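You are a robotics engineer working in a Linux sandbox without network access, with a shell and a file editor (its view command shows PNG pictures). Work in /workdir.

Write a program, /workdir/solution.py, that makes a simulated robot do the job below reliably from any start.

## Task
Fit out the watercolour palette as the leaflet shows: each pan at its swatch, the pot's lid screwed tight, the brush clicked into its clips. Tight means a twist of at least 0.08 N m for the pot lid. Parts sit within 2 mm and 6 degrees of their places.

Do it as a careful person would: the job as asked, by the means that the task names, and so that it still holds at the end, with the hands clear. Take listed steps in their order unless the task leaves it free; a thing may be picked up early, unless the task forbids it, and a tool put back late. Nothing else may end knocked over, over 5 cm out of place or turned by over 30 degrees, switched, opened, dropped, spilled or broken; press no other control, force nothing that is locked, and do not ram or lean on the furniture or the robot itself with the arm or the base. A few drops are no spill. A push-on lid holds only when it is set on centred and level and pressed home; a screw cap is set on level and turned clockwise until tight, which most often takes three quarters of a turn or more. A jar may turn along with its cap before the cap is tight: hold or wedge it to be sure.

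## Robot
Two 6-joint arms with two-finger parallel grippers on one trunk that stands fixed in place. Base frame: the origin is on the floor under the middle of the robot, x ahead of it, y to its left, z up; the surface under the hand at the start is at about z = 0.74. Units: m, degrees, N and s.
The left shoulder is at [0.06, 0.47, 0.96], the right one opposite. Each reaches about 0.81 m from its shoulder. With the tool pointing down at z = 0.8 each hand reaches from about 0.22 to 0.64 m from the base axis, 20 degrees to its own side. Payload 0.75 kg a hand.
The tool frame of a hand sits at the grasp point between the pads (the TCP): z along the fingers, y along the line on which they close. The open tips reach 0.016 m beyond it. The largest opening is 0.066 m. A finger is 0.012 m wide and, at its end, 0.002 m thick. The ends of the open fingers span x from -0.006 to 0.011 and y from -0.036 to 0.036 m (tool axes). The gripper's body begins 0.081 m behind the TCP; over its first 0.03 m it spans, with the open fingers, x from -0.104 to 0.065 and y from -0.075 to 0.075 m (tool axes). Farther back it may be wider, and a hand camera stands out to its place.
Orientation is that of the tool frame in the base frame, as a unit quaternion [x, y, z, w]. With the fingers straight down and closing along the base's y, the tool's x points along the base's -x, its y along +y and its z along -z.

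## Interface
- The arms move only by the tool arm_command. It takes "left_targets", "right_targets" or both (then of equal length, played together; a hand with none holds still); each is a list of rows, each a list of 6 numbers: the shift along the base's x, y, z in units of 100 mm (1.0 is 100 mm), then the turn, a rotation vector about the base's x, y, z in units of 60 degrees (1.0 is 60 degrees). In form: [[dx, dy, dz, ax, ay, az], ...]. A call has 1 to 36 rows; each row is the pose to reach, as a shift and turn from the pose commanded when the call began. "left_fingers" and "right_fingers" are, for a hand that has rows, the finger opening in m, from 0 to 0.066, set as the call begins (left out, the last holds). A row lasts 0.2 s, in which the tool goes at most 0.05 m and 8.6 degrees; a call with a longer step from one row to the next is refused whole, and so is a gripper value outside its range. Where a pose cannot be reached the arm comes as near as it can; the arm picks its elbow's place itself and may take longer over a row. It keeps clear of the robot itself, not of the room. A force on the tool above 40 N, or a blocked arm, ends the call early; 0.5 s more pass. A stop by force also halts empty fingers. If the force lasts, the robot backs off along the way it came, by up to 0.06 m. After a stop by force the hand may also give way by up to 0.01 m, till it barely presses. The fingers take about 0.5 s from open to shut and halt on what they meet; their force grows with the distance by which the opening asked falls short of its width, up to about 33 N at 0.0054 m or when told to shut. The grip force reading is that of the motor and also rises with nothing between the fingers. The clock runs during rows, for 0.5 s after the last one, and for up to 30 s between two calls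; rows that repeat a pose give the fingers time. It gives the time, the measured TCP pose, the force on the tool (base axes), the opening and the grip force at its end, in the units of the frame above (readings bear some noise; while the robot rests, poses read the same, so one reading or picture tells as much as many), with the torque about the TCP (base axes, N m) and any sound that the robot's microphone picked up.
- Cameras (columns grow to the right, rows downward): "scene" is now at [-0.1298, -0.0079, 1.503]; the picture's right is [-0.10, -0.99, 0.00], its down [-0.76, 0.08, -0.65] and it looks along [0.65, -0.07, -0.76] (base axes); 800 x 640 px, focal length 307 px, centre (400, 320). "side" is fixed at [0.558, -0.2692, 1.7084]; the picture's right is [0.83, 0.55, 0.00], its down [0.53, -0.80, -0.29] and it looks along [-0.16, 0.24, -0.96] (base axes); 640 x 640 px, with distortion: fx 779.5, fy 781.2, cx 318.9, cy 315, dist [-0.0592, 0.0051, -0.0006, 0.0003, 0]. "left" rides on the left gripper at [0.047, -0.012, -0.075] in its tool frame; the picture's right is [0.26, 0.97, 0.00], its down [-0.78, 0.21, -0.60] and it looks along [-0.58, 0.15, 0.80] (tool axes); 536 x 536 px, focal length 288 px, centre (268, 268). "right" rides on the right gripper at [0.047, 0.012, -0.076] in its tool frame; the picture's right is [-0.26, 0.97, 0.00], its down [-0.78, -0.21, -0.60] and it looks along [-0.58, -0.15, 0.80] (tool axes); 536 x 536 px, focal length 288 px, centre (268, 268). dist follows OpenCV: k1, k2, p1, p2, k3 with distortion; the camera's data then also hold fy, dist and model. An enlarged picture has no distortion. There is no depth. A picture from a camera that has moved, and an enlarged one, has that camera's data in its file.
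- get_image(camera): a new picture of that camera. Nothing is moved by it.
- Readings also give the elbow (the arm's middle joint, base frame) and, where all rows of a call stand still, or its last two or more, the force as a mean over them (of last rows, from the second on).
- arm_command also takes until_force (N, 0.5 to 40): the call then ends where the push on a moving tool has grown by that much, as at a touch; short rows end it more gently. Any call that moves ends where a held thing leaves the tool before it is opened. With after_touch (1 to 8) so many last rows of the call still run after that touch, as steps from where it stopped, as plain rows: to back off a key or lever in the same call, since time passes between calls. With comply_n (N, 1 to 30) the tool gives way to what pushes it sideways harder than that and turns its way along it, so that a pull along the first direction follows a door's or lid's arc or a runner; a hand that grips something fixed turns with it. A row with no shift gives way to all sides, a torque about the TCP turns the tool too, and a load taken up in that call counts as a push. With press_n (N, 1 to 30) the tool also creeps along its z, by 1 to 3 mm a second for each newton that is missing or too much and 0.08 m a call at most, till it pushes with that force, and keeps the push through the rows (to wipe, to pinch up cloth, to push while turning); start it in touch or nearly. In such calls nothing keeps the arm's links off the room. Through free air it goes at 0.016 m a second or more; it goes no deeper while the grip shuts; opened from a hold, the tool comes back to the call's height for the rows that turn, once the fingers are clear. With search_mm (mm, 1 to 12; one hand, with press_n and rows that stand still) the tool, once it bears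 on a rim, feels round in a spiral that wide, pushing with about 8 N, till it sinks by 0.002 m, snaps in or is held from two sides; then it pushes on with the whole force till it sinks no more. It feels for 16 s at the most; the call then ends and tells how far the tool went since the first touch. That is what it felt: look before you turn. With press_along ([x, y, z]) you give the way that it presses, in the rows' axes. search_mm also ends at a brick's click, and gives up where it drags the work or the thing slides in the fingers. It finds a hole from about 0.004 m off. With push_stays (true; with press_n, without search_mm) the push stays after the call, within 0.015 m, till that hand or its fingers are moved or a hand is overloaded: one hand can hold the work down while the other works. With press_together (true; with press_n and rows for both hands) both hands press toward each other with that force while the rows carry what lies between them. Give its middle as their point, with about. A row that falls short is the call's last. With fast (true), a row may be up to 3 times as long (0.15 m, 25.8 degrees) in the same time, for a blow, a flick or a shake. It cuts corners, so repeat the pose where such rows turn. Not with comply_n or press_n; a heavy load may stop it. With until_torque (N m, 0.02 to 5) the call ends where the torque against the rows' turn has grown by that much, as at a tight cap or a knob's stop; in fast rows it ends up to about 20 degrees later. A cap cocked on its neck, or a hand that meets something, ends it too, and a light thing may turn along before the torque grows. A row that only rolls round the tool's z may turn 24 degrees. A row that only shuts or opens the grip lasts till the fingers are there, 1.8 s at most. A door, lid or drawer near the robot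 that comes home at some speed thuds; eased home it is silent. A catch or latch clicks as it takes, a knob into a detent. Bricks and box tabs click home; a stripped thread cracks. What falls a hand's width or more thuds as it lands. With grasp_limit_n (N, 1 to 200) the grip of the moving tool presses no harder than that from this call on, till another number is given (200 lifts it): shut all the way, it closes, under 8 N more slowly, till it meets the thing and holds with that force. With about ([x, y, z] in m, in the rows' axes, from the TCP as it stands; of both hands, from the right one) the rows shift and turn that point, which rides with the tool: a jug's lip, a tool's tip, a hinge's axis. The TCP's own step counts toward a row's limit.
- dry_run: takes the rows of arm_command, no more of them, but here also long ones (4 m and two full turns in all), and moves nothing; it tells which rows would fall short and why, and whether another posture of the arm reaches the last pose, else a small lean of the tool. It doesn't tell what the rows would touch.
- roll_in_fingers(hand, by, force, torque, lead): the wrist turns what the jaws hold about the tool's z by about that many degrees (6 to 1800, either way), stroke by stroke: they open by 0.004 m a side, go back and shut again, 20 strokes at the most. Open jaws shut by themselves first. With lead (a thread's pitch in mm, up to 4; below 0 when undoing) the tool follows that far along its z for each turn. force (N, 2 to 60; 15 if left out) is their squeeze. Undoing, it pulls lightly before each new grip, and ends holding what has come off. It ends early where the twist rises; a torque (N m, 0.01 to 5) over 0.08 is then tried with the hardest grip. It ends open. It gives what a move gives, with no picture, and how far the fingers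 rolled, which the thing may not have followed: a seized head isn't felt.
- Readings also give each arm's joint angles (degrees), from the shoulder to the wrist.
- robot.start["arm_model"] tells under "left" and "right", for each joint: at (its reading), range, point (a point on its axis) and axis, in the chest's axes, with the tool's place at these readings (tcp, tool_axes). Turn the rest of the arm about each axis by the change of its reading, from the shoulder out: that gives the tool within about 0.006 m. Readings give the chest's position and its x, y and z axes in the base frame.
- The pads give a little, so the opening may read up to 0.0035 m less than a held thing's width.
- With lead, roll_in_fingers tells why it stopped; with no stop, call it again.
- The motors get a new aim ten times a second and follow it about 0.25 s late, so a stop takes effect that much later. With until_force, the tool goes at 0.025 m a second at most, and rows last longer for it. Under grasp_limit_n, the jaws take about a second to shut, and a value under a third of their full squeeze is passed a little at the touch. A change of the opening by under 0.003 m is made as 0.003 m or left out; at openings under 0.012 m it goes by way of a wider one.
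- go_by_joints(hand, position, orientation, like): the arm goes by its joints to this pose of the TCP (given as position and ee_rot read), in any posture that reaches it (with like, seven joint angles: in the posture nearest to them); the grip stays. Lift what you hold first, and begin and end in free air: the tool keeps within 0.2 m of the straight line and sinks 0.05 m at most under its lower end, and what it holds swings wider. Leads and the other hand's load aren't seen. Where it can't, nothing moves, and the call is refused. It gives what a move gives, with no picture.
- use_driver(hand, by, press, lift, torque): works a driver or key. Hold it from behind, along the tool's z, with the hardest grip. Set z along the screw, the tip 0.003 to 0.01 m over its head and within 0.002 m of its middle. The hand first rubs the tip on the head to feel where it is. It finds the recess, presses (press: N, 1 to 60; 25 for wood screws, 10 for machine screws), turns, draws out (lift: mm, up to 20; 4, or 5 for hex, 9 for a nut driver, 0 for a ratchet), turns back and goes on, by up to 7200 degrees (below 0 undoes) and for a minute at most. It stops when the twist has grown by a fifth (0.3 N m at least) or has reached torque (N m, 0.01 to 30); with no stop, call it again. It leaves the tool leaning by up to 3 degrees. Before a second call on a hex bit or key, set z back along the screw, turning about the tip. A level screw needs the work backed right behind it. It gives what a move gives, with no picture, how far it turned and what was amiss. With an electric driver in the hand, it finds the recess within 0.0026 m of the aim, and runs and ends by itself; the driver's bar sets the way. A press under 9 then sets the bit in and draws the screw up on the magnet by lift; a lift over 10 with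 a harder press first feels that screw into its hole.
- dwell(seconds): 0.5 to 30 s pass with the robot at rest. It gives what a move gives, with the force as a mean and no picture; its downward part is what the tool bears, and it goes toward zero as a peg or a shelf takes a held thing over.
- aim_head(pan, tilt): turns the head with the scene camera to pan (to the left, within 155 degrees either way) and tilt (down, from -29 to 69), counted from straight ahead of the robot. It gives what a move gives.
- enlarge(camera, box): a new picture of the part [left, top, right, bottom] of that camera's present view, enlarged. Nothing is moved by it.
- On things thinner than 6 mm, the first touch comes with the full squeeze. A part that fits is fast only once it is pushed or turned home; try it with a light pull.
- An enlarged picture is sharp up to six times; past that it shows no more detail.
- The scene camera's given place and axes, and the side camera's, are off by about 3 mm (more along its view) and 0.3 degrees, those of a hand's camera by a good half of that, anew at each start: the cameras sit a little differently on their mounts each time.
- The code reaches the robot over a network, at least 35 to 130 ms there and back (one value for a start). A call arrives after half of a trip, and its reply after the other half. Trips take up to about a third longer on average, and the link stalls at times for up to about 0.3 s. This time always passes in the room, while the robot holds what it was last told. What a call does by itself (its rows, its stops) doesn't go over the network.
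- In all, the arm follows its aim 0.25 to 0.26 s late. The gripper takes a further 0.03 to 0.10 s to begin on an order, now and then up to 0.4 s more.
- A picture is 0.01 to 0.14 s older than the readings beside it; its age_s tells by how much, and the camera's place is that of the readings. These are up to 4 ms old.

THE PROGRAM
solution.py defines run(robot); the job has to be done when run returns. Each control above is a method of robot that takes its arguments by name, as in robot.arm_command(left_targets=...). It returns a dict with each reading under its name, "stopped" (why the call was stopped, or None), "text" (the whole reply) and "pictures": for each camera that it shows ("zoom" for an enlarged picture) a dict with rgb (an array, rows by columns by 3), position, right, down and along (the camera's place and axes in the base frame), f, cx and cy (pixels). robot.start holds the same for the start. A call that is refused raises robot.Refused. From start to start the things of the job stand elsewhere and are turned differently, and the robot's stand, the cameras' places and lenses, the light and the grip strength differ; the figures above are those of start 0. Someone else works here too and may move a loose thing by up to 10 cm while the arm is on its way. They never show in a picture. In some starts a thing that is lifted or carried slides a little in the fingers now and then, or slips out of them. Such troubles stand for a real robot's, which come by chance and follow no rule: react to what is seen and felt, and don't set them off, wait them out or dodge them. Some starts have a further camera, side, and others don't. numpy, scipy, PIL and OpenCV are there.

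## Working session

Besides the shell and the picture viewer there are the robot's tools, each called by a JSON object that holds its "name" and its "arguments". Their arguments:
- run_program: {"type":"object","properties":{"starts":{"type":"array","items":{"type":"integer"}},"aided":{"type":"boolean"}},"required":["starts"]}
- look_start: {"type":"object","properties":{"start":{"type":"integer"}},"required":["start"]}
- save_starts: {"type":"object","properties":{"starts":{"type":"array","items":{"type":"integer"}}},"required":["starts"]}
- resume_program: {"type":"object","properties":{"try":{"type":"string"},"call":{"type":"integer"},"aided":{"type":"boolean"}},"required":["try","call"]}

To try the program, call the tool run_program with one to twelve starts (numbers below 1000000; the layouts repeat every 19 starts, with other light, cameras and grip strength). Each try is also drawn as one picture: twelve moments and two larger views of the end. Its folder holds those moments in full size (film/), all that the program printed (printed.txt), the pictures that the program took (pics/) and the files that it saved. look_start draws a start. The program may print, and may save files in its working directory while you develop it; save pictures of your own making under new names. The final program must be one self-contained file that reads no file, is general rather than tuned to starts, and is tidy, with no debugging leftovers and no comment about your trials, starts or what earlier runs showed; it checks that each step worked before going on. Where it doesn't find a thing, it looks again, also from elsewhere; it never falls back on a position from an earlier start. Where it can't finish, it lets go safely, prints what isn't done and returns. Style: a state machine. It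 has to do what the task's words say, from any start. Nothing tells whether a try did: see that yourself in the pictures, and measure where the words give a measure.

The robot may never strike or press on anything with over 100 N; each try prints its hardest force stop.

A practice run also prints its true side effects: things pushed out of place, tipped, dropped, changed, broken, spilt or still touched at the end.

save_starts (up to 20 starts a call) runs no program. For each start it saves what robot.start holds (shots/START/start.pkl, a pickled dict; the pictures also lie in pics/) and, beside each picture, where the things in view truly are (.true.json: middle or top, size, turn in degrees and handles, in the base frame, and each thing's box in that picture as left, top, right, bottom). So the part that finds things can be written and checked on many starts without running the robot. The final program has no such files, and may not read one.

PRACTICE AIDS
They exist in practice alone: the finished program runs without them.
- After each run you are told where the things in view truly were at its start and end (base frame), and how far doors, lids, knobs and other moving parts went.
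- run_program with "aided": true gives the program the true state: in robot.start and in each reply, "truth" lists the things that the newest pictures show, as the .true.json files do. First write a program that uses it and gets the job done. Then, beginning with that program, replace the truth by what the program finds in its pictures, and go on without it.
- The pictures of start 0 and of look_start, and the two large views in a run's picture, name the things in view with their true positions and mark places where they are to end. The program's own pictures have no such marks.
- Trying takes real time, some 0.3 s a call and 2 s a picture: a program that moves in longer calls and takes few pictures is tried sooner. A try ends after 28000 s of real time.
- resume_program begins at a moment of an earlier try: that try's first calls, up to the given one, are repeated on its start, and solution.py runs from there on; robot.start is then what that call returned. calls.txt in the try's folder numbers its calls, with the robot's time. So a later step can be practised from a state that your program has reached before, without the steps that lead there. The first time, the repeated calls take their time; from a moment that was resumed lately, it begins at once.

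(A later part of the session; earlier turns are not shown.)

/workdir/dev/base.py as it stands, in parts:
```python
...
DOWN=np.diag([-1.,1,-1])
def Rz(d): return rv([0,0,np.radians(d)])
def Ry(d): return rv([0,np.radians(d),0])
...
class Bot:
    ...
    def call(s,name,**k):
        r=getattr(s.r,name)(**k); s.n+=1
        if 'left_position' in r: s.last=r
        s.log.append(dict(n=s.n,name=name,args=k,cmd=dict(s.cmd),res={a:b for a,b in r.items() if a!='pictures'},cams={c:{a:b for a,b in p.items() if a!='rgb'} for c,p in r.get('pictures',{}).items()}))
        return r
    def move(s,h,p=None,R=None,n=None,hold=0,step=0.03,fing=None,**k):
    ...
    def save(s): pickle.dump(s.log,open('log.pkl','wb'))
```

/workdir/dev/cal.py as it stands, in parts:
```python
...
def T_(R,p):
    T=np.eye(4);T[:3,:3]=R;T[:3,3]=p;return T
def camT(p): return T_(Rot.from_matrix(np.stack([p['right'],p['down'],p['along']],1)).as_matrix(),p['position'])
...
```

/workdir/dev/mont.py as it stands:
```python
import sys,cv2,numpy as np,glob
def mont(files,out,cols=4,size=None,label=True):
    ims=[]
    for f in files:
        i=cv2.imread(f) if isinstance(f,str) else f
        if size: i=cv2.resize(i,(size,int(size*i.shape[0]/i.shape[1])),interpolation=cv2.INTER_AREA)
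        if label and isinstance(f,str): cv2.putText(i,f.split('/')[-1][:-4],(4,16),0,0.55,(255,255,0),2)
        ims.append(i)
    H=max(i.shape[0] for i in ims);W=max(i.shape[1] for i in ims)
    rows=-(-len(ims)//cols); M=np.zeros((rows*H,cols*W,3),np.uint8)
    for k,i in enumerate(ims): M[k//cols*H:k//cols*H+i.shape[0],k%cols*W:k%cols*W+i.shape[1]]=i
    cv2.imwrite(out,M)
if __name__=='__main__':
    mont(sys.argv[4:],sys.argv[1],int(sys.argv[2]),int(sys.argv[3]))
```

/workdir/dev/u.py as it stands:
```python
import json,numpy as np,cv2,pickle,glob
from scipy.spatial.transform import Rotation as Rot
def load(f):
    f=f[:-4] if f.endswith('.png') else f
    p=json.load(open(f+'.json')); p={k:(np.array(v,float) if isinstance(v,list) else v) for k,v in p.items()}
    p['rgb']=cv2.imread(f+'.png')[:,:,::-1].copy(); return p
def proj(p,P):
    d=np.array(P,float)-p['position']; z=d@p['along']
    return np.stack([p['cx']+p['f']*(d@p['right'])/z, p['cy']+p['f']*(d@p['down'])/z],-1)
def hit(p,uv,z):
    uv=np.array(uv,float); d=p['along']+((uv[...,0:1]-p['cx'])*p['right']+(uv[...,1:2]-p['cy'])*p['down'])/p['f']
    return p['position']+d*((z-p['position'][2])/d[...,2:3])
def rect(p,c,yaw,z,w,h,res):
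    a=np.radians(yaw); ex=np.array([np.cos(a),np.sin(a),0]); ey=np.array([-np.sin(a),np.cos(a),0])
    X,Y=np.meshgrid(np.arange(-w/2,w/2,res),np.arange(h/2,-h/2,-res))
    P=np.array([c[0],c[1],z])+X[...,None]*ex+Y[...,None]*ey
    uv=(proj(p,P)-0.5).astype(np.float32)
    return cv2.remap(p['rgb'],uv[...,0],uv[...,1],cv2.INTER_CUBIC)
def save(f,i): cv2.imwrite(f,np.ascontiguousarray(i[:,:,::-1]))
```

View /workdir/v/a.png

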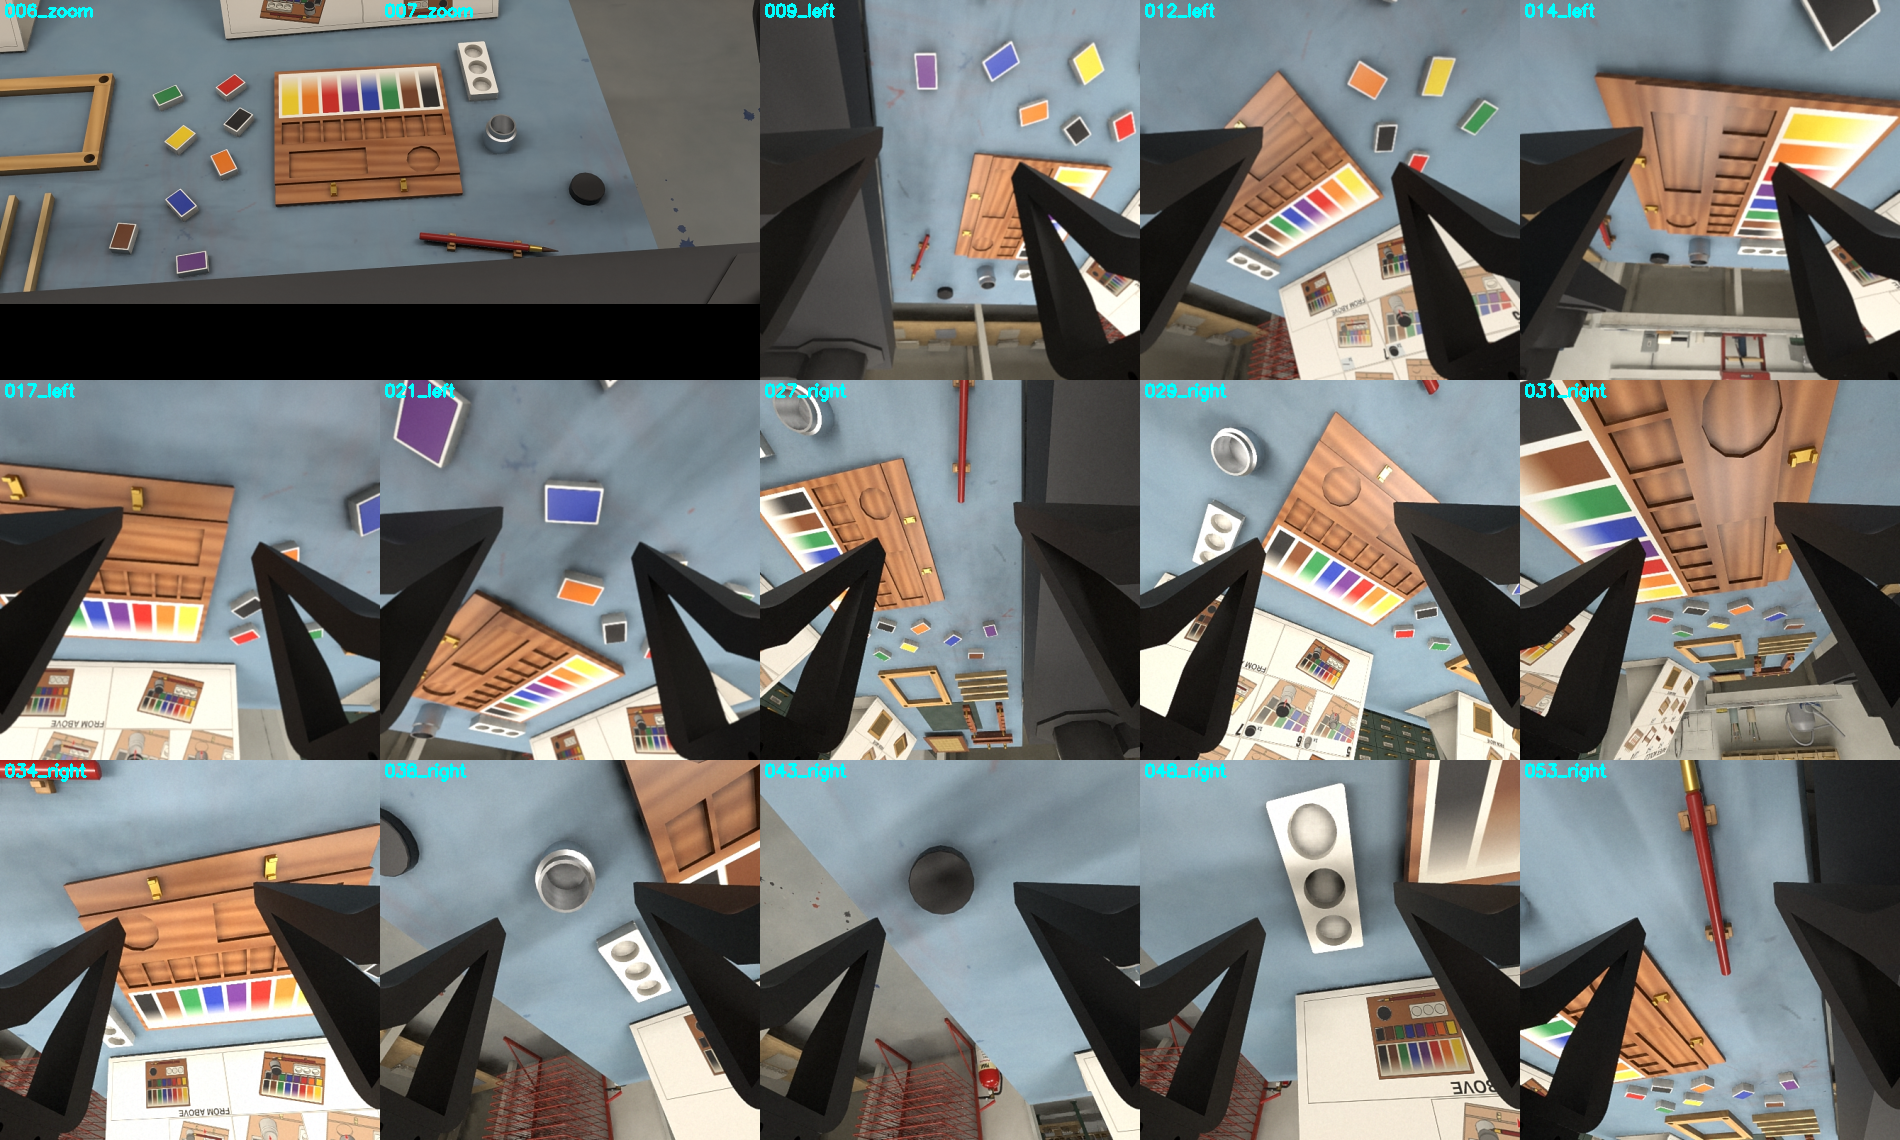

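{"name": "run_program", "arguments": {"starts": [1,3,4,7,13,16], "aided": true}}

```text
start 1: the program ran to its end; ended at 61 s after 46 calls; force stops 0; side effects: none; picture: runs/005_start1/film.png
truly, at the start (base frame, m): watercolour palette middle [0.433, -0.043, 0.748], turned -95.0 degrees; paint pan middle [0.412, 0.193, 0.747], turned -73.0 degrees; paint pan middle [0.218, 0.003, 0.747], turned -108.0 degrees; paint pan middle [0.563, 0.162, 0.747], turned -163.0 degrees; paint pan middle [0.32, 0.21, 0.747], turned -88.0 degrees; paint pan middle [0.484, 0.201, 0.747], turned -176.0 degrees; paint pan middle [0.502, 0.138, 0.747], turned 81.0 degrees; paint pan middle [0.222, 0.286, 0.747], turned -81.0 degrees; paint pan middle [0.414, 0.126, 0.747], turned 151.0 degrees; mixing dish middle [0.521, -0.304, 0.748], turned 51.0 degrees; water pot middle [0.375, -0.219, 0.759], turned -59.0 degrees; pot lid middle [0.405, -0.308, 0.746], turned 126.0 degrees; travel brush middle [0.299, -0.293, 0.752], turned -80.0 degrees; brush rest middle [0.298, -0.289, 0.746], turned -80.0 degrees; mould rib middle [0.282, 0.355, 0.747], turned -90.0 degrees; mould rib middle [0.282, 0.4, 0.747], turned -90.0 degrees
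truly, at the end (base frame, m): watercolour palette middle [0.433, -0.043, 0.748], turned -95.0 degrees; paint pan middle [0.412, 0.193, 0.747], turned -73.0 degrees; paint pan middle [0.218, 0.003, 0.747], turned -108.0 degrees; paint pan middle [0.563, 0.162, 0.747], turned -163.0 degrees; paint pan middle [0.32, 0.21, 0.747], turned -88.0 degrees; paint pan middle [0.484, 0.201, 0.747], turned -176.0 degrees; paint pan middle [0.502, 0.138, 0.747], turned 81.0 degrees; paint pan middle [0.222, 0.286, 0.747], turned -81.0 degrees; paint pan middle [0.414, 0.126, 0.747], turned 151.0 degrees; mixing dish middle [0.521, -0.304, 0.748], turned 51.0 degrees; water pot middle [0.375, -0.219, 0.759], turned -59.0 degrees; pot lid middle [0.405, -0.308, 0.746], turned 126.0 degrees; travel brush middle [0.299, -0.293, 0.752], turned -80.0 degrees; mould rib middle [0.282, 0.49, 0.747], turned -90.0 degrees; mould rib middle [0.282, 0.445, 0.747], turned -90.0 degrees; mould rib middle [0.282, 0.4, 0.747], turned -90.0 degrees
0.9601]
chest axes: [[1.0, 0.0, 0.0], [0.0, 1.0, 0.0], [0.0, 0.0, 1.0]]
head pan, tilt: [-3.9, 55.0] []
[211.82510293 231.96605165] [609.26739756 404.90818284] 200 160

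start 3: the program ran to its end; ended at 63 s after 46 calls; force stops 0; side effects: none; picture: runs/005_start3/film.png
truly, at the start (base frame, m): watercolour palette middle [0.447, -0.09, 0.748], turned -90.0 degrees; paint pan middle [0.456, 0.126, 0.747], turned 3.0 degrees; paint pan middle [0.384, 0.109, 0.747], turned 33.0 degrees; paint pan middle [0.539, 0.137, 0.747], turned -89.0 degrees; paint pan middle [0.259, 0.038, 0.747], turned 96.0 degrees; paint pan middle [0.301, 0.199, 0.747], turned 98.0 degrees; paint pan middle [0.531, 0.063, 0.747], turned 93.0 degrees; paint pan middle [0.233, 0.148, 0.747], turned -156.0 degrees; paint pan middle [0.469, 0.069, 0.747], turned -13.0 degrees; mixing dish middle [0.51, -0.376, 0.748], turned -36.0 degrees; water pot middle [0.413, -0.305, 0.759], turned -158.0 degrees; pot lid middle [0.331, -0.279, 0.746], turned -45.0 degrees; travel brush middle [0.244, -0.284, 0.752], turned -92.0 degrees; brush rest middle [0.245, -0.28, 0.746], turned -92.0 degrees; mould rib middle [0.282, 0.305, 0.747], turned -90.0 degrees; mould rib middle [0.282, 0.35, 0.747], turned -90.0 degrees
truly, at the end (base frame, m): watercolour palette middle [0.447, -0.09, 0.748], turned -90.0 degrees; paint pan middle [0.456, 0.126, 0.747], turned 3.0 degrees; paint pan middle [0.384, 0.109, 0.747], turned 33.0 degrees; paint pan middle [0.539, 0.137, 0.747], turned -89.0 degrees; paint pan middle [0.259, 0.038, 0.747], turned 96.0 degrees; paint pan middle [0.301, 0.199, 0.747], turned 98.0 degrees; paint pan middle [0.531, 0.063, 0.747], turned 93.0 degrees; paint pan middle [0.233, 0.148, 0.747], turned -156.0 degrees; paint pan middle [0.469, 0.069, 0.747], turned -13.0 degrees; mixing dish middle [0.51, -0.376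, 0.748], turned -36.0 degrees; water pot middle [0.413, -0.305, 0.759], turned -158.0 degrees; pot lid middle [0.331, -0.279, 0.746], turned -45.0 degrees; travel brush middle [0.244, -0.284, 0.752], turned -92.0 degrees; mould rib middle [0.282, 0.44, 0.747], turned -90.0 degrees; mould rib middle [0.282, 0.395, 0.747], turned -90.0 degrees; mould rib middle [0.282, 0.35, 0.747], turned -90.0 degrees
, 0.96]
chest axes: [[1.0, 0.0, 0.0], [0.0, 1.0, 0.0], [0.0, 0.0, 1.0]]
head pan, tilt: [-4.0, 55.0] []
[236.04817604 243.6746244 ] [582.00050009 394.33838183] 175 140

start 4: the program ran to its end; ended at 59 s after 46 calls; force stops 0; side effects: none; picture: runs/005_start4/film.png
truly, at the start (base frame, m): watercolour palette middle [0.477, -0.146, 0.748], turned -86.0 degrees; paint pan middle [0.433, 0.087, 0.747], turned -175.0 degrees; paint pan middle [0.347, 0.056, 0.747], turned -45.0 degrees; paint pan middle [0.493, 0.089, 0.747], turned 85.0 degrees; paint pan middle [0.282, -0.027, 0.747], turned -176.0 degrees; paint pan middle [0.306, 0.129, 0.747], turned 126.0 degrees; paint pan middle [0.561, 0.037, 0.747], turned 25.0 degrees; paint pan middle [0.224, 0.128, 0.747], turned -3.0 degrees; paint pan middle [0.418, 0.016, 0.747], turned -85.0 degrees; mixing dish middle [0.486, -0.342, 0.748], turned -134.0 degrees; water pot middle [0.357, -0.329, 0.759], turned -43.0 degrees; pot lid middle [0.285, -0.304, 0.746], turned 100.0 degrees; travel brush middle [0.223, -0.364, 0.752], turned -101.0 degrees; brush rest middle [0.224, -0.36, 0.746], turned -101.0 degrees; mould rib middle [0.282, 0.255, 0.747], turned -90.0 degrees; mould rib middle [0.282, 0.3, 0.747], turned -90.0 degrees
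truly, at the end (base frame, m): watercolour palette middle [0.477, -0.146, 0.748], turned -86.0 degrees; paint pan middle [0.433, 0.087, 0.747], turned -175.0 degrees; paint pan middle [0.347, 0.056, 0.747], turned -45.0 degrees; paint pan middle [0.493, 0.089, 0.747], turned 85.0 degrees; paint pan middle [0.282, -0.027, 0.747], turned -176.0 degrees; paint pan middle [0.306, 0.129, 0.747], turned 126.0 degrees; paint pan middle [0.561, 0.037, 0.747], turned 25.0 degrees; paint pan middle [0.224, 0.128, 0.747], turned -3.0 degrees; paint pan middle [0.418, 0.016, 0.747], turned -85.0 degrees; mixing dish middle [0.486, -0.342, 0.748], turned -134.0 degrees; water pot middle [0.357, -0.329, 0.759], turned -43.0 degrees; pot lid middle [0.285, -0.304, 0.746], turned 100.0 degrees; travel brush middle [0.223, -0.364, 0.752], turned -101.0 degrees; labelled side rail middle [0.351, 0.55, 0.759], turned -90.0 degrees; mould rib middle [0.282, 0.39, 0.747], turned -90.0 degrees; plain side rail middle [0.245, 0.55, 0.757], turned 90.0 degrees
, 0.96]
chest axes: [[1.0, 0.0, 0.0], [0.0, 1.0, 0.0], [0.0, 0.0, 1.0]]
head pan, tilt: [-4.0, 54.9] []
[183.97898585 219.93044873] [639.48665084 418.4477146 ] 230 184

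start 7: the program ran to its end; ended at 61 s after 46 calls; force stops 0; side effects: none; picture: runs/005_start7/film.png
truly, at the start (base frame, m): watercolour palette middle [0.44, -0.011, 0.748], turned -95.0 degrees; paint pan middle [0.473, 0.226, 0.747], turned -168.0 degrees; paint pan middle [0.282, 0.162, 0.747], turned -78.0 degrees; paint pan middle [0.403, 0.319, 0.747], turned 100.0 degrees; paint pan middle [0.24, 0.001, 0.747], turned 142.0 degrees; paint pan middle [0.348, 0.194, 0.747], turned -114.0 degrees; paint pan middle [0.498, 0.164, 0.747], turned 178.0 degrees; paint pan middle [0.321, 0.282, 0.747], turned -176.0 degrees; paint pan middle [0.417, 0.165, 0.747], turned 63.0 degrees; mixing dish middle [0.515, -0.26, 0.748], turned 42.0 degrees; water pot middle [0.223, -0.101, 0.759], turned 33.0 degrees; pot lid middle [0.388, -0.22, 0.746], turned 150.0 degrees; travel brush middle [0.263, -0.24, 0.752], turned -79.0 degrees; brush rest middle [0.262, -0.236, 0.746], turned -79.0 degrees; mould rib middle [0.282, 0.405, 0.747], turned -90.0 degrees; palette leaflet middle [0.711, 0.049, 0.873], turned -86.0 degrees
truly, at the end (base frame, m): watercolour palette middle [0.44, -0.011, 0.748], turned -95.0 degrees; paint pan middle [0.473, 0.226, 0.747], turned -168.0 degrees; paint pan middle [0.282, 0.162, 0.747], turned -78.0 degrees; paint pan middle [0.403, 0.319, 0.747], turned 100.0 degrees; paint pan middle [0.24, 0.001, 0.747], turned 142.0 degrees; paint pan middle [0.348, 0.194, 0.747], turned -114.0 degrees; paint pan middle [0.498, 0.164, 0.747], turned 178.0 degrees; paint pan middle [0.321, 0.282, 0.747], turned -176.0 degrees; paint pan middle [0.417, 0.165, 0.747], turned 63.0 degrees; mixing dish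 middle [0.515, -0.26, 0.748], turned 42.0 degrees; water pot middle [0.223, -0.101, 0.759], turned 33.0 degrees; pot lid middle [0.388, -0.22, 0.746], turned 150.0 degrees; travel brush middle [0.263, -0.24, 0.752], turned -79.0 degrees; mould rib middle [0.282, 0.45, 0.747], turned -90.0 degrees; mould rib middle [0.282, 0.495, 0.747], turned -90.0 degrees; mould rib middle [0.282, 0.405, 0.747], turned -90.0 degrees
0.9602]
chest axes: [[1.0, 0.0, 0.0], [0.0, 1.0, 0.0], [0.0, 0.0, 1.0]]
head pan, tilt: [-3.9, 55.1] []
[206.88079991 228.7891698 ] [614.9064556  406.30319041] 205 164

start 13: the program ran to its end; ended at 57 s after 46 calls; force stops 0; side effects: none; picture: runs/005_start13/film.png
truly, at the start (base frame, m): watercolour palette middle [0.473, -0.082, 0.748], turned -87.0 degrees; paint pan middle [0.555, 0.09, 0.747], turned 66.0 degrees; paint pan middle [0.351, 0.151, 0.747], turned -151.0 degrees; paint pan middle [0.559, 0.244, 0.747], turned -96.0 degrees; paint pan middle [0.215, 0.028, 0.747], turned 31.0 degrees; paint pan middle [0.303, 0.277, 0.747], turned -173.0 degrees; paint pan middle [0.467, 0.211, 0.747], turned 24.0 degrees; paint pan middle [0.246, 0.156, 0.747], turned -39.0 degrees; paint pan middle [0.287, 0.087, 0.747], turned -25.0 degrees; mixing dish middle [0.501, -0.324, 0.748], turned -6.0 degrees; water pot middle [0.412, -0.253, 0.759], turned 12.0 degrees; pot lid middle [0.302, -0.327, 0.746], turned 42.0 degrees; travel brush middle [0.26, -0.192, 0.752], turned -55.0 degrees; brush rest middle [0.258, -0.188, 0.746], turned -55.0 degrees; mould rib middle [0.282, 0.355, 0.747], turned -90.0 degrees; mould rib middle [0.282, 0.4, 0.747], turned -90.0 degrees
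truly, at the end (base frame, m): watercolour palette middle [0.473, -0.082, 0.748], turned -87.0 degrees; paint pan middle [0.555, 0.09, 0.747], turned 66.0 degrees; paint pan middle [0.351, 0.151, 0.747], turned -151.0 degrees; paint pan middle [0.559, 0.244, 0.747], turned -96.0 degrees; paint pan middle [0.215, 0.028, 0.747], turned 31.0 degrees; paint pan middle [0.303, 0.277, 0.747], turned -173.0 degrees; paint pan middle [0.467, 0.211, 0.747], turned 24.0 degrees; paint pan middle [0.246, 0.156, 0.747], turned -39.0 degrees; paint pan middle [0.287, 0.087, 0.747], turned -25.0 degrees; mixing dish middle [0.501, -0.324, 0.748], turned -6.0 degrees; water pot middle [0.412, -0.253, 0.759], turned 12.0 degrees; pot lid middle [0.302, -0.327, 0.746], turned 42.0 degrees; travel brush middle [0.26, -0.192, 0.752], turned -55.0 degrees; mould rib middle [0.282, 0.445, 0.747], turned -90.0 degrees; mould rib middle [0.282, 0.49, 0.747], turned -90.0 degrees; mould rib middle [0.282, 0.4, 0.747], turned -90.0 degrees
0.9601]
chest axes: [[1.0, 0.0, 0.0], [0.0, 1.0, 0.0], [0.0, 0.0, 1.0]]
head pan, tilt: [-3.9, 55.0] []
[186.6120733 220.0544937] [637.46587278 416.13474165] 230 184

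start 16: the program ran to its end; ended at 58 s after 46 calls; force stops 0; side effects: none; picture: runs/005_start16/film.png
truly, at the start (base frame, m): watercolour palette middle [0.46, -0.062, 0.748], turned -179.0 degrees; paint pan middle [0.422, 0.126, 0.747], turned -113.0 degrees; paint pan middle [0.337, 0.122, 0.747], turned -2.0 degrees; paint pan middle [0.591, 0.208, 0.747], turned 65.0 degrees; paint pan middle [0.258, -0.01, 0.747], turned -135.0 degrees; paint pan middle [0.34, 0.229, 0.747], turned -132.0 degrees; paint pan middle [0.579, 0.094, 0.747], turned -55.0 degrees; paint pan middle [0.284, 0.237, 0.747], turned -94.0 degrees; paint pan middle [0.486, 0.111, 0.747], turned 175.0 degrees; mixing dish middle [0.508, -0.3, 0.748], turned 117.0 degrees; water pot middle [0.355, -0.213, 0.759], turned -4.0 degrees; pot lid middle [0.419, -0.273, 0.746], turned -62.0 degrees; travel brush middle [0.237, -0.287, 0.752], turned -112.0 degrees; brush rest middle [0.238, -0.284, 0.746], turned -112.0 degrees; mould rib middle [0.282, 0.355, 0.747], turned -90.0 degrees; mould rib middle [0.282, 0.4, 0.747], turned -90.0 degrees
truly, at the end (base frame, m): watercolour palette middle [0.46, -0.062, 0.748], turned -179.0 degrees; paint pan middle [0.422, 0.126, 0.747], turned -113.0 degrees; paint pan middle [0.337, 0.122, 0.747], turned -2.0 degrees; paint pan middle [0.591, 0.208, 0.747], turned 65.0 degrees; paint pan middle [0.258, -0.01, 0.747], turned -135.0 degrees; paint pan middle [0.34, 0.229, 0.747], turned -132.0 degrees; paint pan middle [0.579, 0.094, 0.747], turned -55.0 degrees; paint pan middle [0.284, 0.237, 0.747], turned -94.0 degrees; paint pan middle [0.486, 0.111, 0.747], turned 175.0 degrees; mixing dish middle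 [0.508, -0.3, 0.748], turned 117.0 degrees; water pot middle [0.355, -0.213, 0.759], turned -4.0 degrees; pot lid middle [0.419, -0.273, 0.746], turned -62.0 degrees; travel brush middle [0.237, -0.287, 0.752], turned -112.0 degrees; mould rib middle [0.282, 0.445, 0.747], turned -90.0 degrees; mould rib middle [0.282, 0.49, 0.747], turned -90.0 degrees; mould rib middle [0.282, 0.4, 0.747], turned -90.0 degrees
, 0.96]
chest axes: [[1.0, 0.0, 0.0], [0.0, 1.0, 0.0], [0.0, 0.0, 1.0]]
head pan, tilt: [-3.9, 55.1] []
[244.70623477 246.99070599] [572.48025292 389.73207658] 165 132
```

```bash
cd /workdir/dev; cat > f1.py <<'E'
from u import *
from mont import mont
ims=[]
for f in ['../runs/004_start0/pics/043_right','../runs/003_start0/pics/138_right','../runs/003_start0/pics/145_right','../runs/003_start0/pics/148_right','../runs/003_start0/pics/142_zoom','../runs/003_start0/pics/146_zoom']:
    p=load(f);i=(255*(p['rgb']/255.)**.5).astype(np.uint8);ims.append(i[:,:,::-1].copy());print(p['f'],p['cx'],p['cy'])
mont(ims,'../v/a.png',3,620)
E
python3 f1.py
```

```text
287.7 268.0 268.0
287.7 268.0 268.0
287.7 268.0 268.0
287.7 268.0 268.0
770.9 268.0 316.2
770.9 268.0 316.2
```

View /workdir/v/a.png

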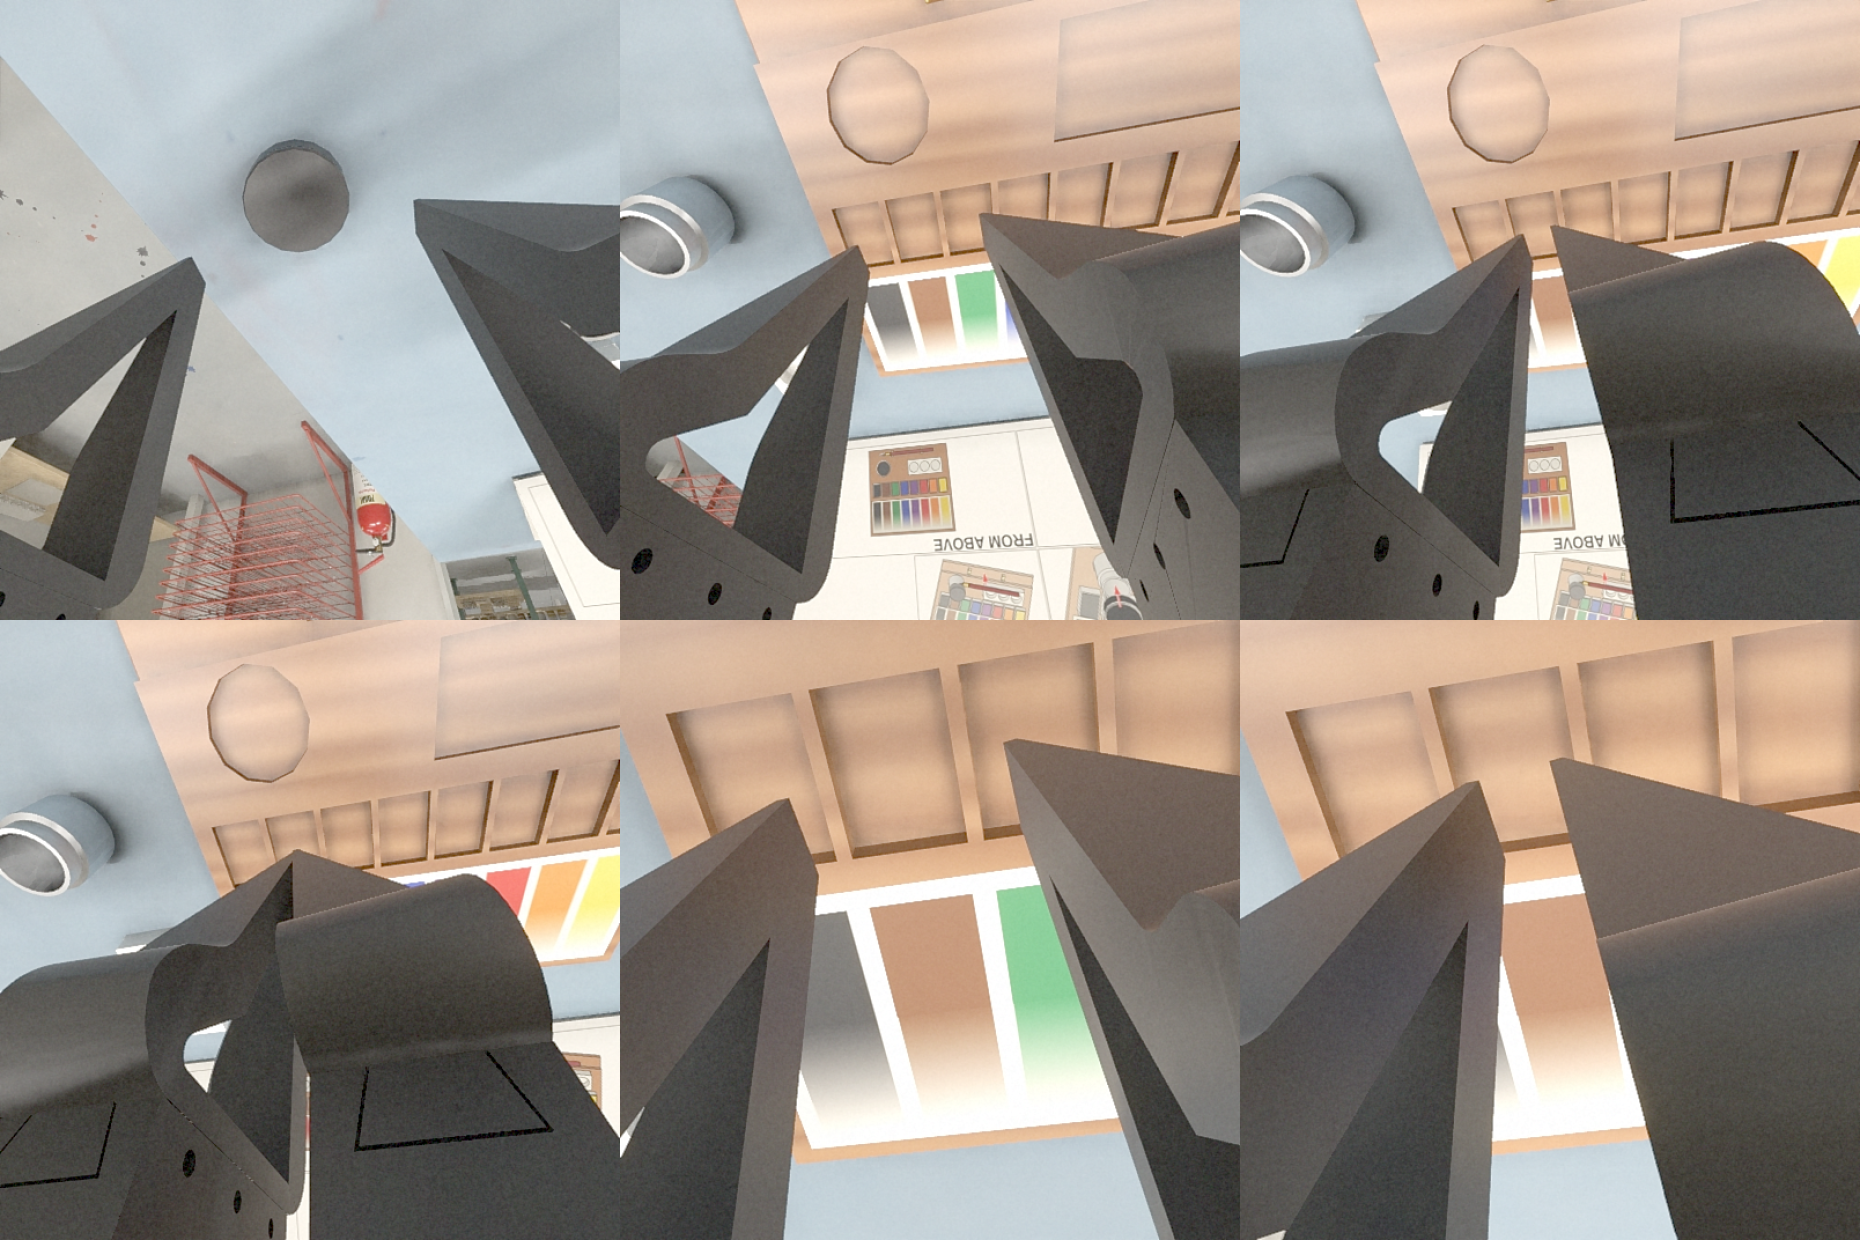

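```bash
cd /workdir/dev; cat > f2.py <<'E'
from cal import *
np.set_printoptions(precision=4,suppress=True,linewidth=200)
M={}
for h in('left','right'):
    Ms=[]
    for s in range(19):
        st=pickle.load(open(f'../shots/{s}/start.pkl','rb'))
        Tt=T_(Rot.from_quat(st[h+'_ee_rot']).as_matrix(),st[h+'_position']);Ms.append(np.linalg.inv(Tt)@camT(st['pictures'][h]))
    M[h]=np.mean(Ms,0);print(h,M[h],np.std(Ms,0).max(),Rot.from_matrix(M[h][:3,:3]).as_quat())
Mr=M['right']
def ray(u,v,z):
    u*=536/620;v*=536/620
    f,cx,cy=(770.9,268,316.2) if z else (287.7,268,268)
    return Mr[:3,:3]@[(u-cx)/f,(v-cy)/f,1]
def tri(obs):
    A=[];b=[]
    for (u,v,z,sg,g) in obs:
        d=ray(u,v,z);d/=np.linalg.norm(d);Pm=np.eye(3)-np.outer(d,d)
        A.append(Pm@np.diag([1,sg,1]));b.append(Pm@(Mr[:3,3]-[0,sg*g/2,0]))
    A=np.vstack(A);b=np.hstack(b);x=np.linalg.lstsq(A,b,rcond=None)[0];return x*1000,abs(A@x-b).max()*1000
print('A far',tri([(191,257,0,-1,.0659),(236,245,0,-1,.0359),(169,179,1,-1,.0239),(239,161,1,-1,.008)]))
print('B far',tri([(205,283,0,-1,.0659),(248,267,0,-1,.0359),(198,255,1,-1,.0239),(265,238,1,-1,.008)]))
print('A near',tri([(415,199,0,1,.0659),(360,214,0,1,.0359),(384,122,1,1,.0239),(310,141,1,1,.008)]))
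print('B both',tri([(205,283,0,-1,.0659),(415,233,0,1,.0659)]))
print('hole tip',tri([(177,310,0,-1,.0659),(228,297,0,-1,.0359),(150,318,1,-1,.0239),(227,302,1,-1,.008)]))
print('hole low',tri([(105,581,0,-1,.0659),(183,573,0,-1,.0359),(259,568,0,-1,.008),(290,565,0,-1,.0)]))
print('knee',tri([(30,366,0,-1,.0659),(108,352,0,-1,.0359),(190,333,0,-1,.008),(222,326,0,-1,.0)]))
print('bulge near',tri([(472,262,0,1,.0359),(334,292,0,1,.008),(282,304,0,1,.0)]))
E
python3 f2.py; cat > g4.py <<'E'
from u import *
from mont import mont
ims=[]
for r in ['004_start0','005_start4']:
  for f,box in [('021_left',(200,100,340,240)),('038_right',(190,100,330,240)),('043_right',(190,100,330,240)),('048_right',(120,20,400,300))]:
    fs=sorted(glob.glob(f'../runs/{r}/pics/*_{f.split("_")[1]}.png'));k={'021':-1,'038':-4,'043':-3,'048':-2}[f[:3]]
    i=cv2.imread(fs[k])[box[1]:box[3],box[0]:box[2]];ims.append(cv2.resize(i,(460,460),interpolation=cv2.INTER_CUBIC))
mont(ims,'../v/a.png',4)
E
python3 g4.py
```

```text
left [[ 0.2563 -0.7758 -0.5765  0.0473]
 [ 0.9666  0.2056  0.153  -0.0125]
 [-0.0001 -0.5965  0.8026 -0.076 ]
 [ 0.      0.      0.      1.    ]] 0.0012263579758562326 [-0.249  -0.1915  0.5789  0.7524]
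right [[-0.2565 -0.7758 -0.5766  0.0473]
 [ 0.9665 -0.2058 -0.153   0.0126]
 [ 0.0001 -0.5965  0.8026 -0.0754]
 [ 0.      0.      0.      1.    ]] 0.001344152665540335 [-0.1915 -0.249   0.7525  0.5789]
A far (array([11.5601,  0.8249, 13.5023]), np.float64(0.3618534158465738))
B far (array([ 2.5585,  0.595 , 13.363 ]), np.float64(1.2140005886093537))
A near (array([11.9105, -0.8377, 13.1277]), np.float64(0.13061872418410925))
B both (array([ 5.6508, -3.0072,  6.526 ]), np.float64(0.00988561891051426))
hole tip (array([ 4.99  ,  2.8577, -3.3883]), np.float64(0.17655099472653651))
hole low (array([-12.939 ,   7.2043, -57.3157]), np.float64(0.549034679257902))
knee (array([ 21.0807,   8.0687, -38.2866]), np.float64(0.4448551333948968))
bulge near (array([ 29.3191,   5.4436, -48.322 ]), np.float64(0.7626578730717956))
```

View /workdir/v/a.png

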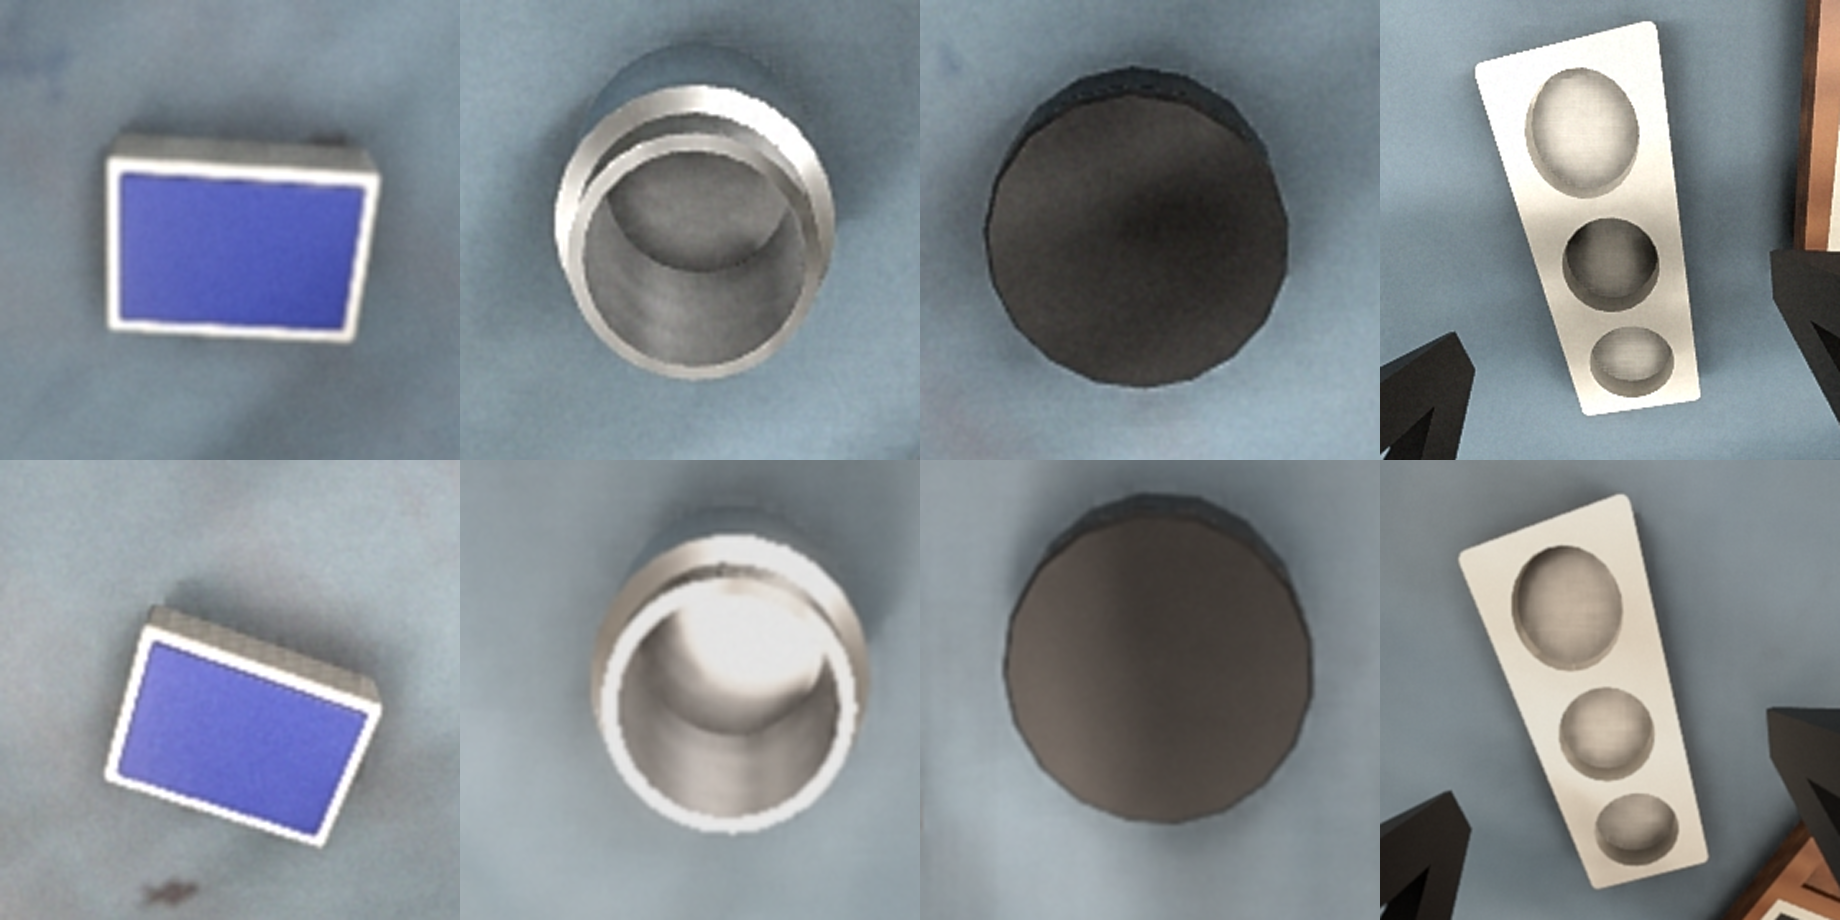

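```bash
cd /workdir; cat > dev/e3.py <<'E'
def proj(p,P):
    d=np.array(P,float)-p['position']; z=d@p['along']
    return np.stack([p['cx']+p['f']*(d@p['right'])/z, p['cy']+p['f']*(d@p['down'])/z],-1)
def run(robot):
    b=Bot(robot)
    try:
        b.move('right',[0.3,-0.47,1.0],DOWN)
        p=robot.start['pictures']['scene']
        P=np.array([0.3,0.0,1.05]);v=P-p['position'];v/=np.linalg.norm(v)
        z=np.array([0,-1.,0]);z-=v*(z@v);z/=np.linalg.norm(z)
        for x in (v,np.cross(v,z)*np.sign(np.cross(v,z)[2])*-1):
            R=np.stack([x,np.cross(z,x),z],1)
            r=b.move('left',P,R,hold=2,fing=0.04);print(r['stopped'],r['left_position'],r['left_joint angles'])
            u,w=proj(p,P-z*0.05)
            b.call('enlarge',camera='scene',box=[int(u-70),int(w-65),int(u+70),int(w+65)])
            u,w=proj(p,P-z*0.01)
            b.call('enlarge',camera='scene',box=[int(u-30),int(w-24),int(u+30),int(w+24)])
        b.move('left',[0.3,0.3,1.05],DOWN)
        h='right'
        def look(c,yaw,tilt,dist,half):
            R=Rz(yaw)@DOWN@Ry(tilt);c=np.array(c)
            b.move(h,b.cmd[h][0]*[1,1,0]+[0,0,.88])
            b.move(h,(c-R[:,2]*dist)*[1,1,0]+[0,0,.88],R)
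            b.move(h,c-R[:,2]*dist,R,hold=1)
            q=b.call('get_image',camera=h)['pictures'][h];u,w=proj(q,c)
            b.call('enlarge',camera=h,box=[int(u-half),max(0,int(w-half)),int(u+half),max(0,int(w-half))+2*half])
        look([.33,-.097,.757],90,-25,.04,60)
        look([.397,-.234,.77],90,-25,.05,75)
        look([.31,-.332,.75],90,-25,.04,75)
        look([.52,-.226,.755],0,0,.05,130)
        look([.239,-.191,.755],90,-10,.05,130)
        b.move(h,b.cmd[h][0]*[1,1,0]+[0,0,.9])
        b.move(h,[0.3,-0.47,1.0],DOWN)
        h='left'
        look([.324,.186,.752],-51,-10,.04,60)
    finally: b.save()
E
cat dev/base.py dev/e3.py > solution.py
```

```text
(no output)
```

{"name": "run_program", "arguments": {"starts": [0]}}

```text
start 0: the program crashed; ended at 49 s after 40 calls; force stops 0; side effects: none; picture: runs/006_start0/film.png
truly, at the start (base frame, m): watercolour palette middle [0.425, -0.052, 0.748], turned -90.0 degrees; paint pan middle [0.427, 0.194, 0.747], turned -132.0 degrees; paint pan middle [0.382, 0.134, 0.747], turned -66.0 degrees; paint pan middle [0.515, 0.13, 0.747], turned 42.0 degrees; paint pan middle [0.24, 0.167, 0.747], turned -173.0 degrees; paint pan middle [0.324, 0.186, 0.747], turned 129.0 degrees; paint pan middle [0.503, 0.217, 0.747], turned -152.0 degrees; paint pan middle [0.281, 0.253, 0.747], turned -100.0 degrees; paint pan middle [0.452, 0.117, 0.747], turned 52.0 degrees; mixing dish middle [0.52, -0.226, 0.748], turned 1.0 degrees; water pot middle [0.397, -0.234, 0.759], turned -22.0 degrees; pot lid middle [0.31, -0.332, 0.746], turned 164.0 degrees; travel brush middle [0.239, -0.191, 0.752], turned -101.0 degrees; brush rest middle [0.24, -0.187, 0.746], turned -101.0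 degrees; mould rib middle [0.282, 0.355, 0.747], turned -90.0 degrees; mould rib middle [0.282, 0.4, 0.747], turned -90.0 degrees
truly, at the end (base frame, m): watercolour palette middle [0.425, -0.052, 0.748], turned -90.0 degrees; paint pan middle [0.427, 0.194, 0.747], turned -132.0 degrees; paint pan middle [0.382, 0.134, 0.747], turned -66.0 degrees; paint pan middle [0.515, 0.13, 0.747], turned 42.0 degrees; paint pan middle [0.24, 0.167, 0.747], turned -173.0 degrees; paint pan middle [0.324, 0.186, 0.747], turned 129.0 degrees; paint pan middle [0.503, 0.217, 0.747], turned -152.0 degrees; paint pan middle [0.281, 0.253, 0.747], turned -100.0 degrees; paint pan middle [0.452, 0.117, 0.747], turned 52.0 degrees; mixing dish middle [0.52, -0.226, 0.748], turned 1.0 degrees; water pot middle [0.397, -0.234, 0.759], turned -22.0 degrees; pot lid middle [0.31, -0.332, 0.746], turned 164.0 degrees; travel brush middle [0.239, -0.191, 0.752], turned -101.0 degrees; brush rest middle [0.24, -0.187, 0.746], turned -101.0 degrees; mould rib middle [0.282, 0.355, 0.747], turned -90.0 degrees; mould rib middle [0.282, 0.4, 0.747], turned -90.0 degrees
None [0.299, -0.0002, 1.0482] [48.3, 13.0, 0.0, 114.8, -57.6, -52.8, -1.1]
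None [0.3014, -0.0013, 1.0525] [48.5, 13.4, 0.0, 114.9, -54.7, -54.0, 86.7]
Traceback (most recent call last):
  File "solution.py", line 66, in run
    look([.324,.186,.752],-51,-10,.04,60)
    ~~~~^^^^^^^^^^^^^^^^^^^^^^^^^^^^^^^^^
  File "solution.py", line 57, in look
    b.call('enlarge',camera=h,box=[int(u-half),max(0,int(w-half)),int(u+half),max(0,int(w-half))+2*half])
    ~~~~~~^^^^^^^^^^^^^^^^^^^^^^^^^^^^^^^^^^^^^^^^^^^^^^^^^^^^^^^^^^^^^^^^^^^^^^^^^^^^^^^^^^^^^^^^^^^^^^^
  File "solution.py", line 16, in call
    r=getattr(s.r,name)(**k); s.n+=1
Refused: -239 is not a number from 0 to 536
```

```bash
cd /workdir/dev; ls ../runs/006_start0/pics/*zoom.png | tr '\n' ' '; cat > f3.py <<'E'
from cal import *
from mont import mont
fs=sorted(glob.glob('../runs/006_start0/pics/*zoom.png'))
L=[e for e in pickle.load(open('../runs/006_start0/log.pkl','rb'))]
mv=[e for e in L if e['name']=='arm_command'][1:3]
ims=[]
for k,f in enumerate(fs[:4]):
    p=load(f);r=mv[k//2]['res'];R=Rot.from_quat(r['left_ee_rot']).as_matrix();t=np.array(r['left_position'])
    i=(255*(p['rgb']/255.)**.6).astype(np.uint8)[:,:,::-1].copy();a=1 if k<2 else 0
    for z in range(-10 if k%2==0 else -5,3):
        for x in range(-8 if k%2==0 else -4,9 if k%2==0 else 5):
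            u,v=proj(p,t+R[:,2]*z*.01+R[:,a]*x*.01);cv2.circle(i,(int(u),int(v)),4 if x==z==0 else 2 if x>=0 else 1,(0,0,255) if x==0 or z==0 else (0,255,255),-1)
    ims.append(i)
mont(ims,'../v/a.png',2)
mont(fs[4:],'../v/b.png',3)
E
python3 f3.py
```

```text
../runs/006_start0/pics/004_zoom.png ../runs/006_start0/pics/005_zoom.png ../runs/006_start0/pics/007_zoom.png ../runs/006_start0/pics/008_zoom.png ../runs/006_start0/pics/016_zoom.png ../runs/006_start0/pics/021_zoom.png ../runs/006_start0/pics/027_zoom.png ../runs/006_start0/pics/033_zoom.png ../runs/006_start0/pics/039_zoom.png 
```

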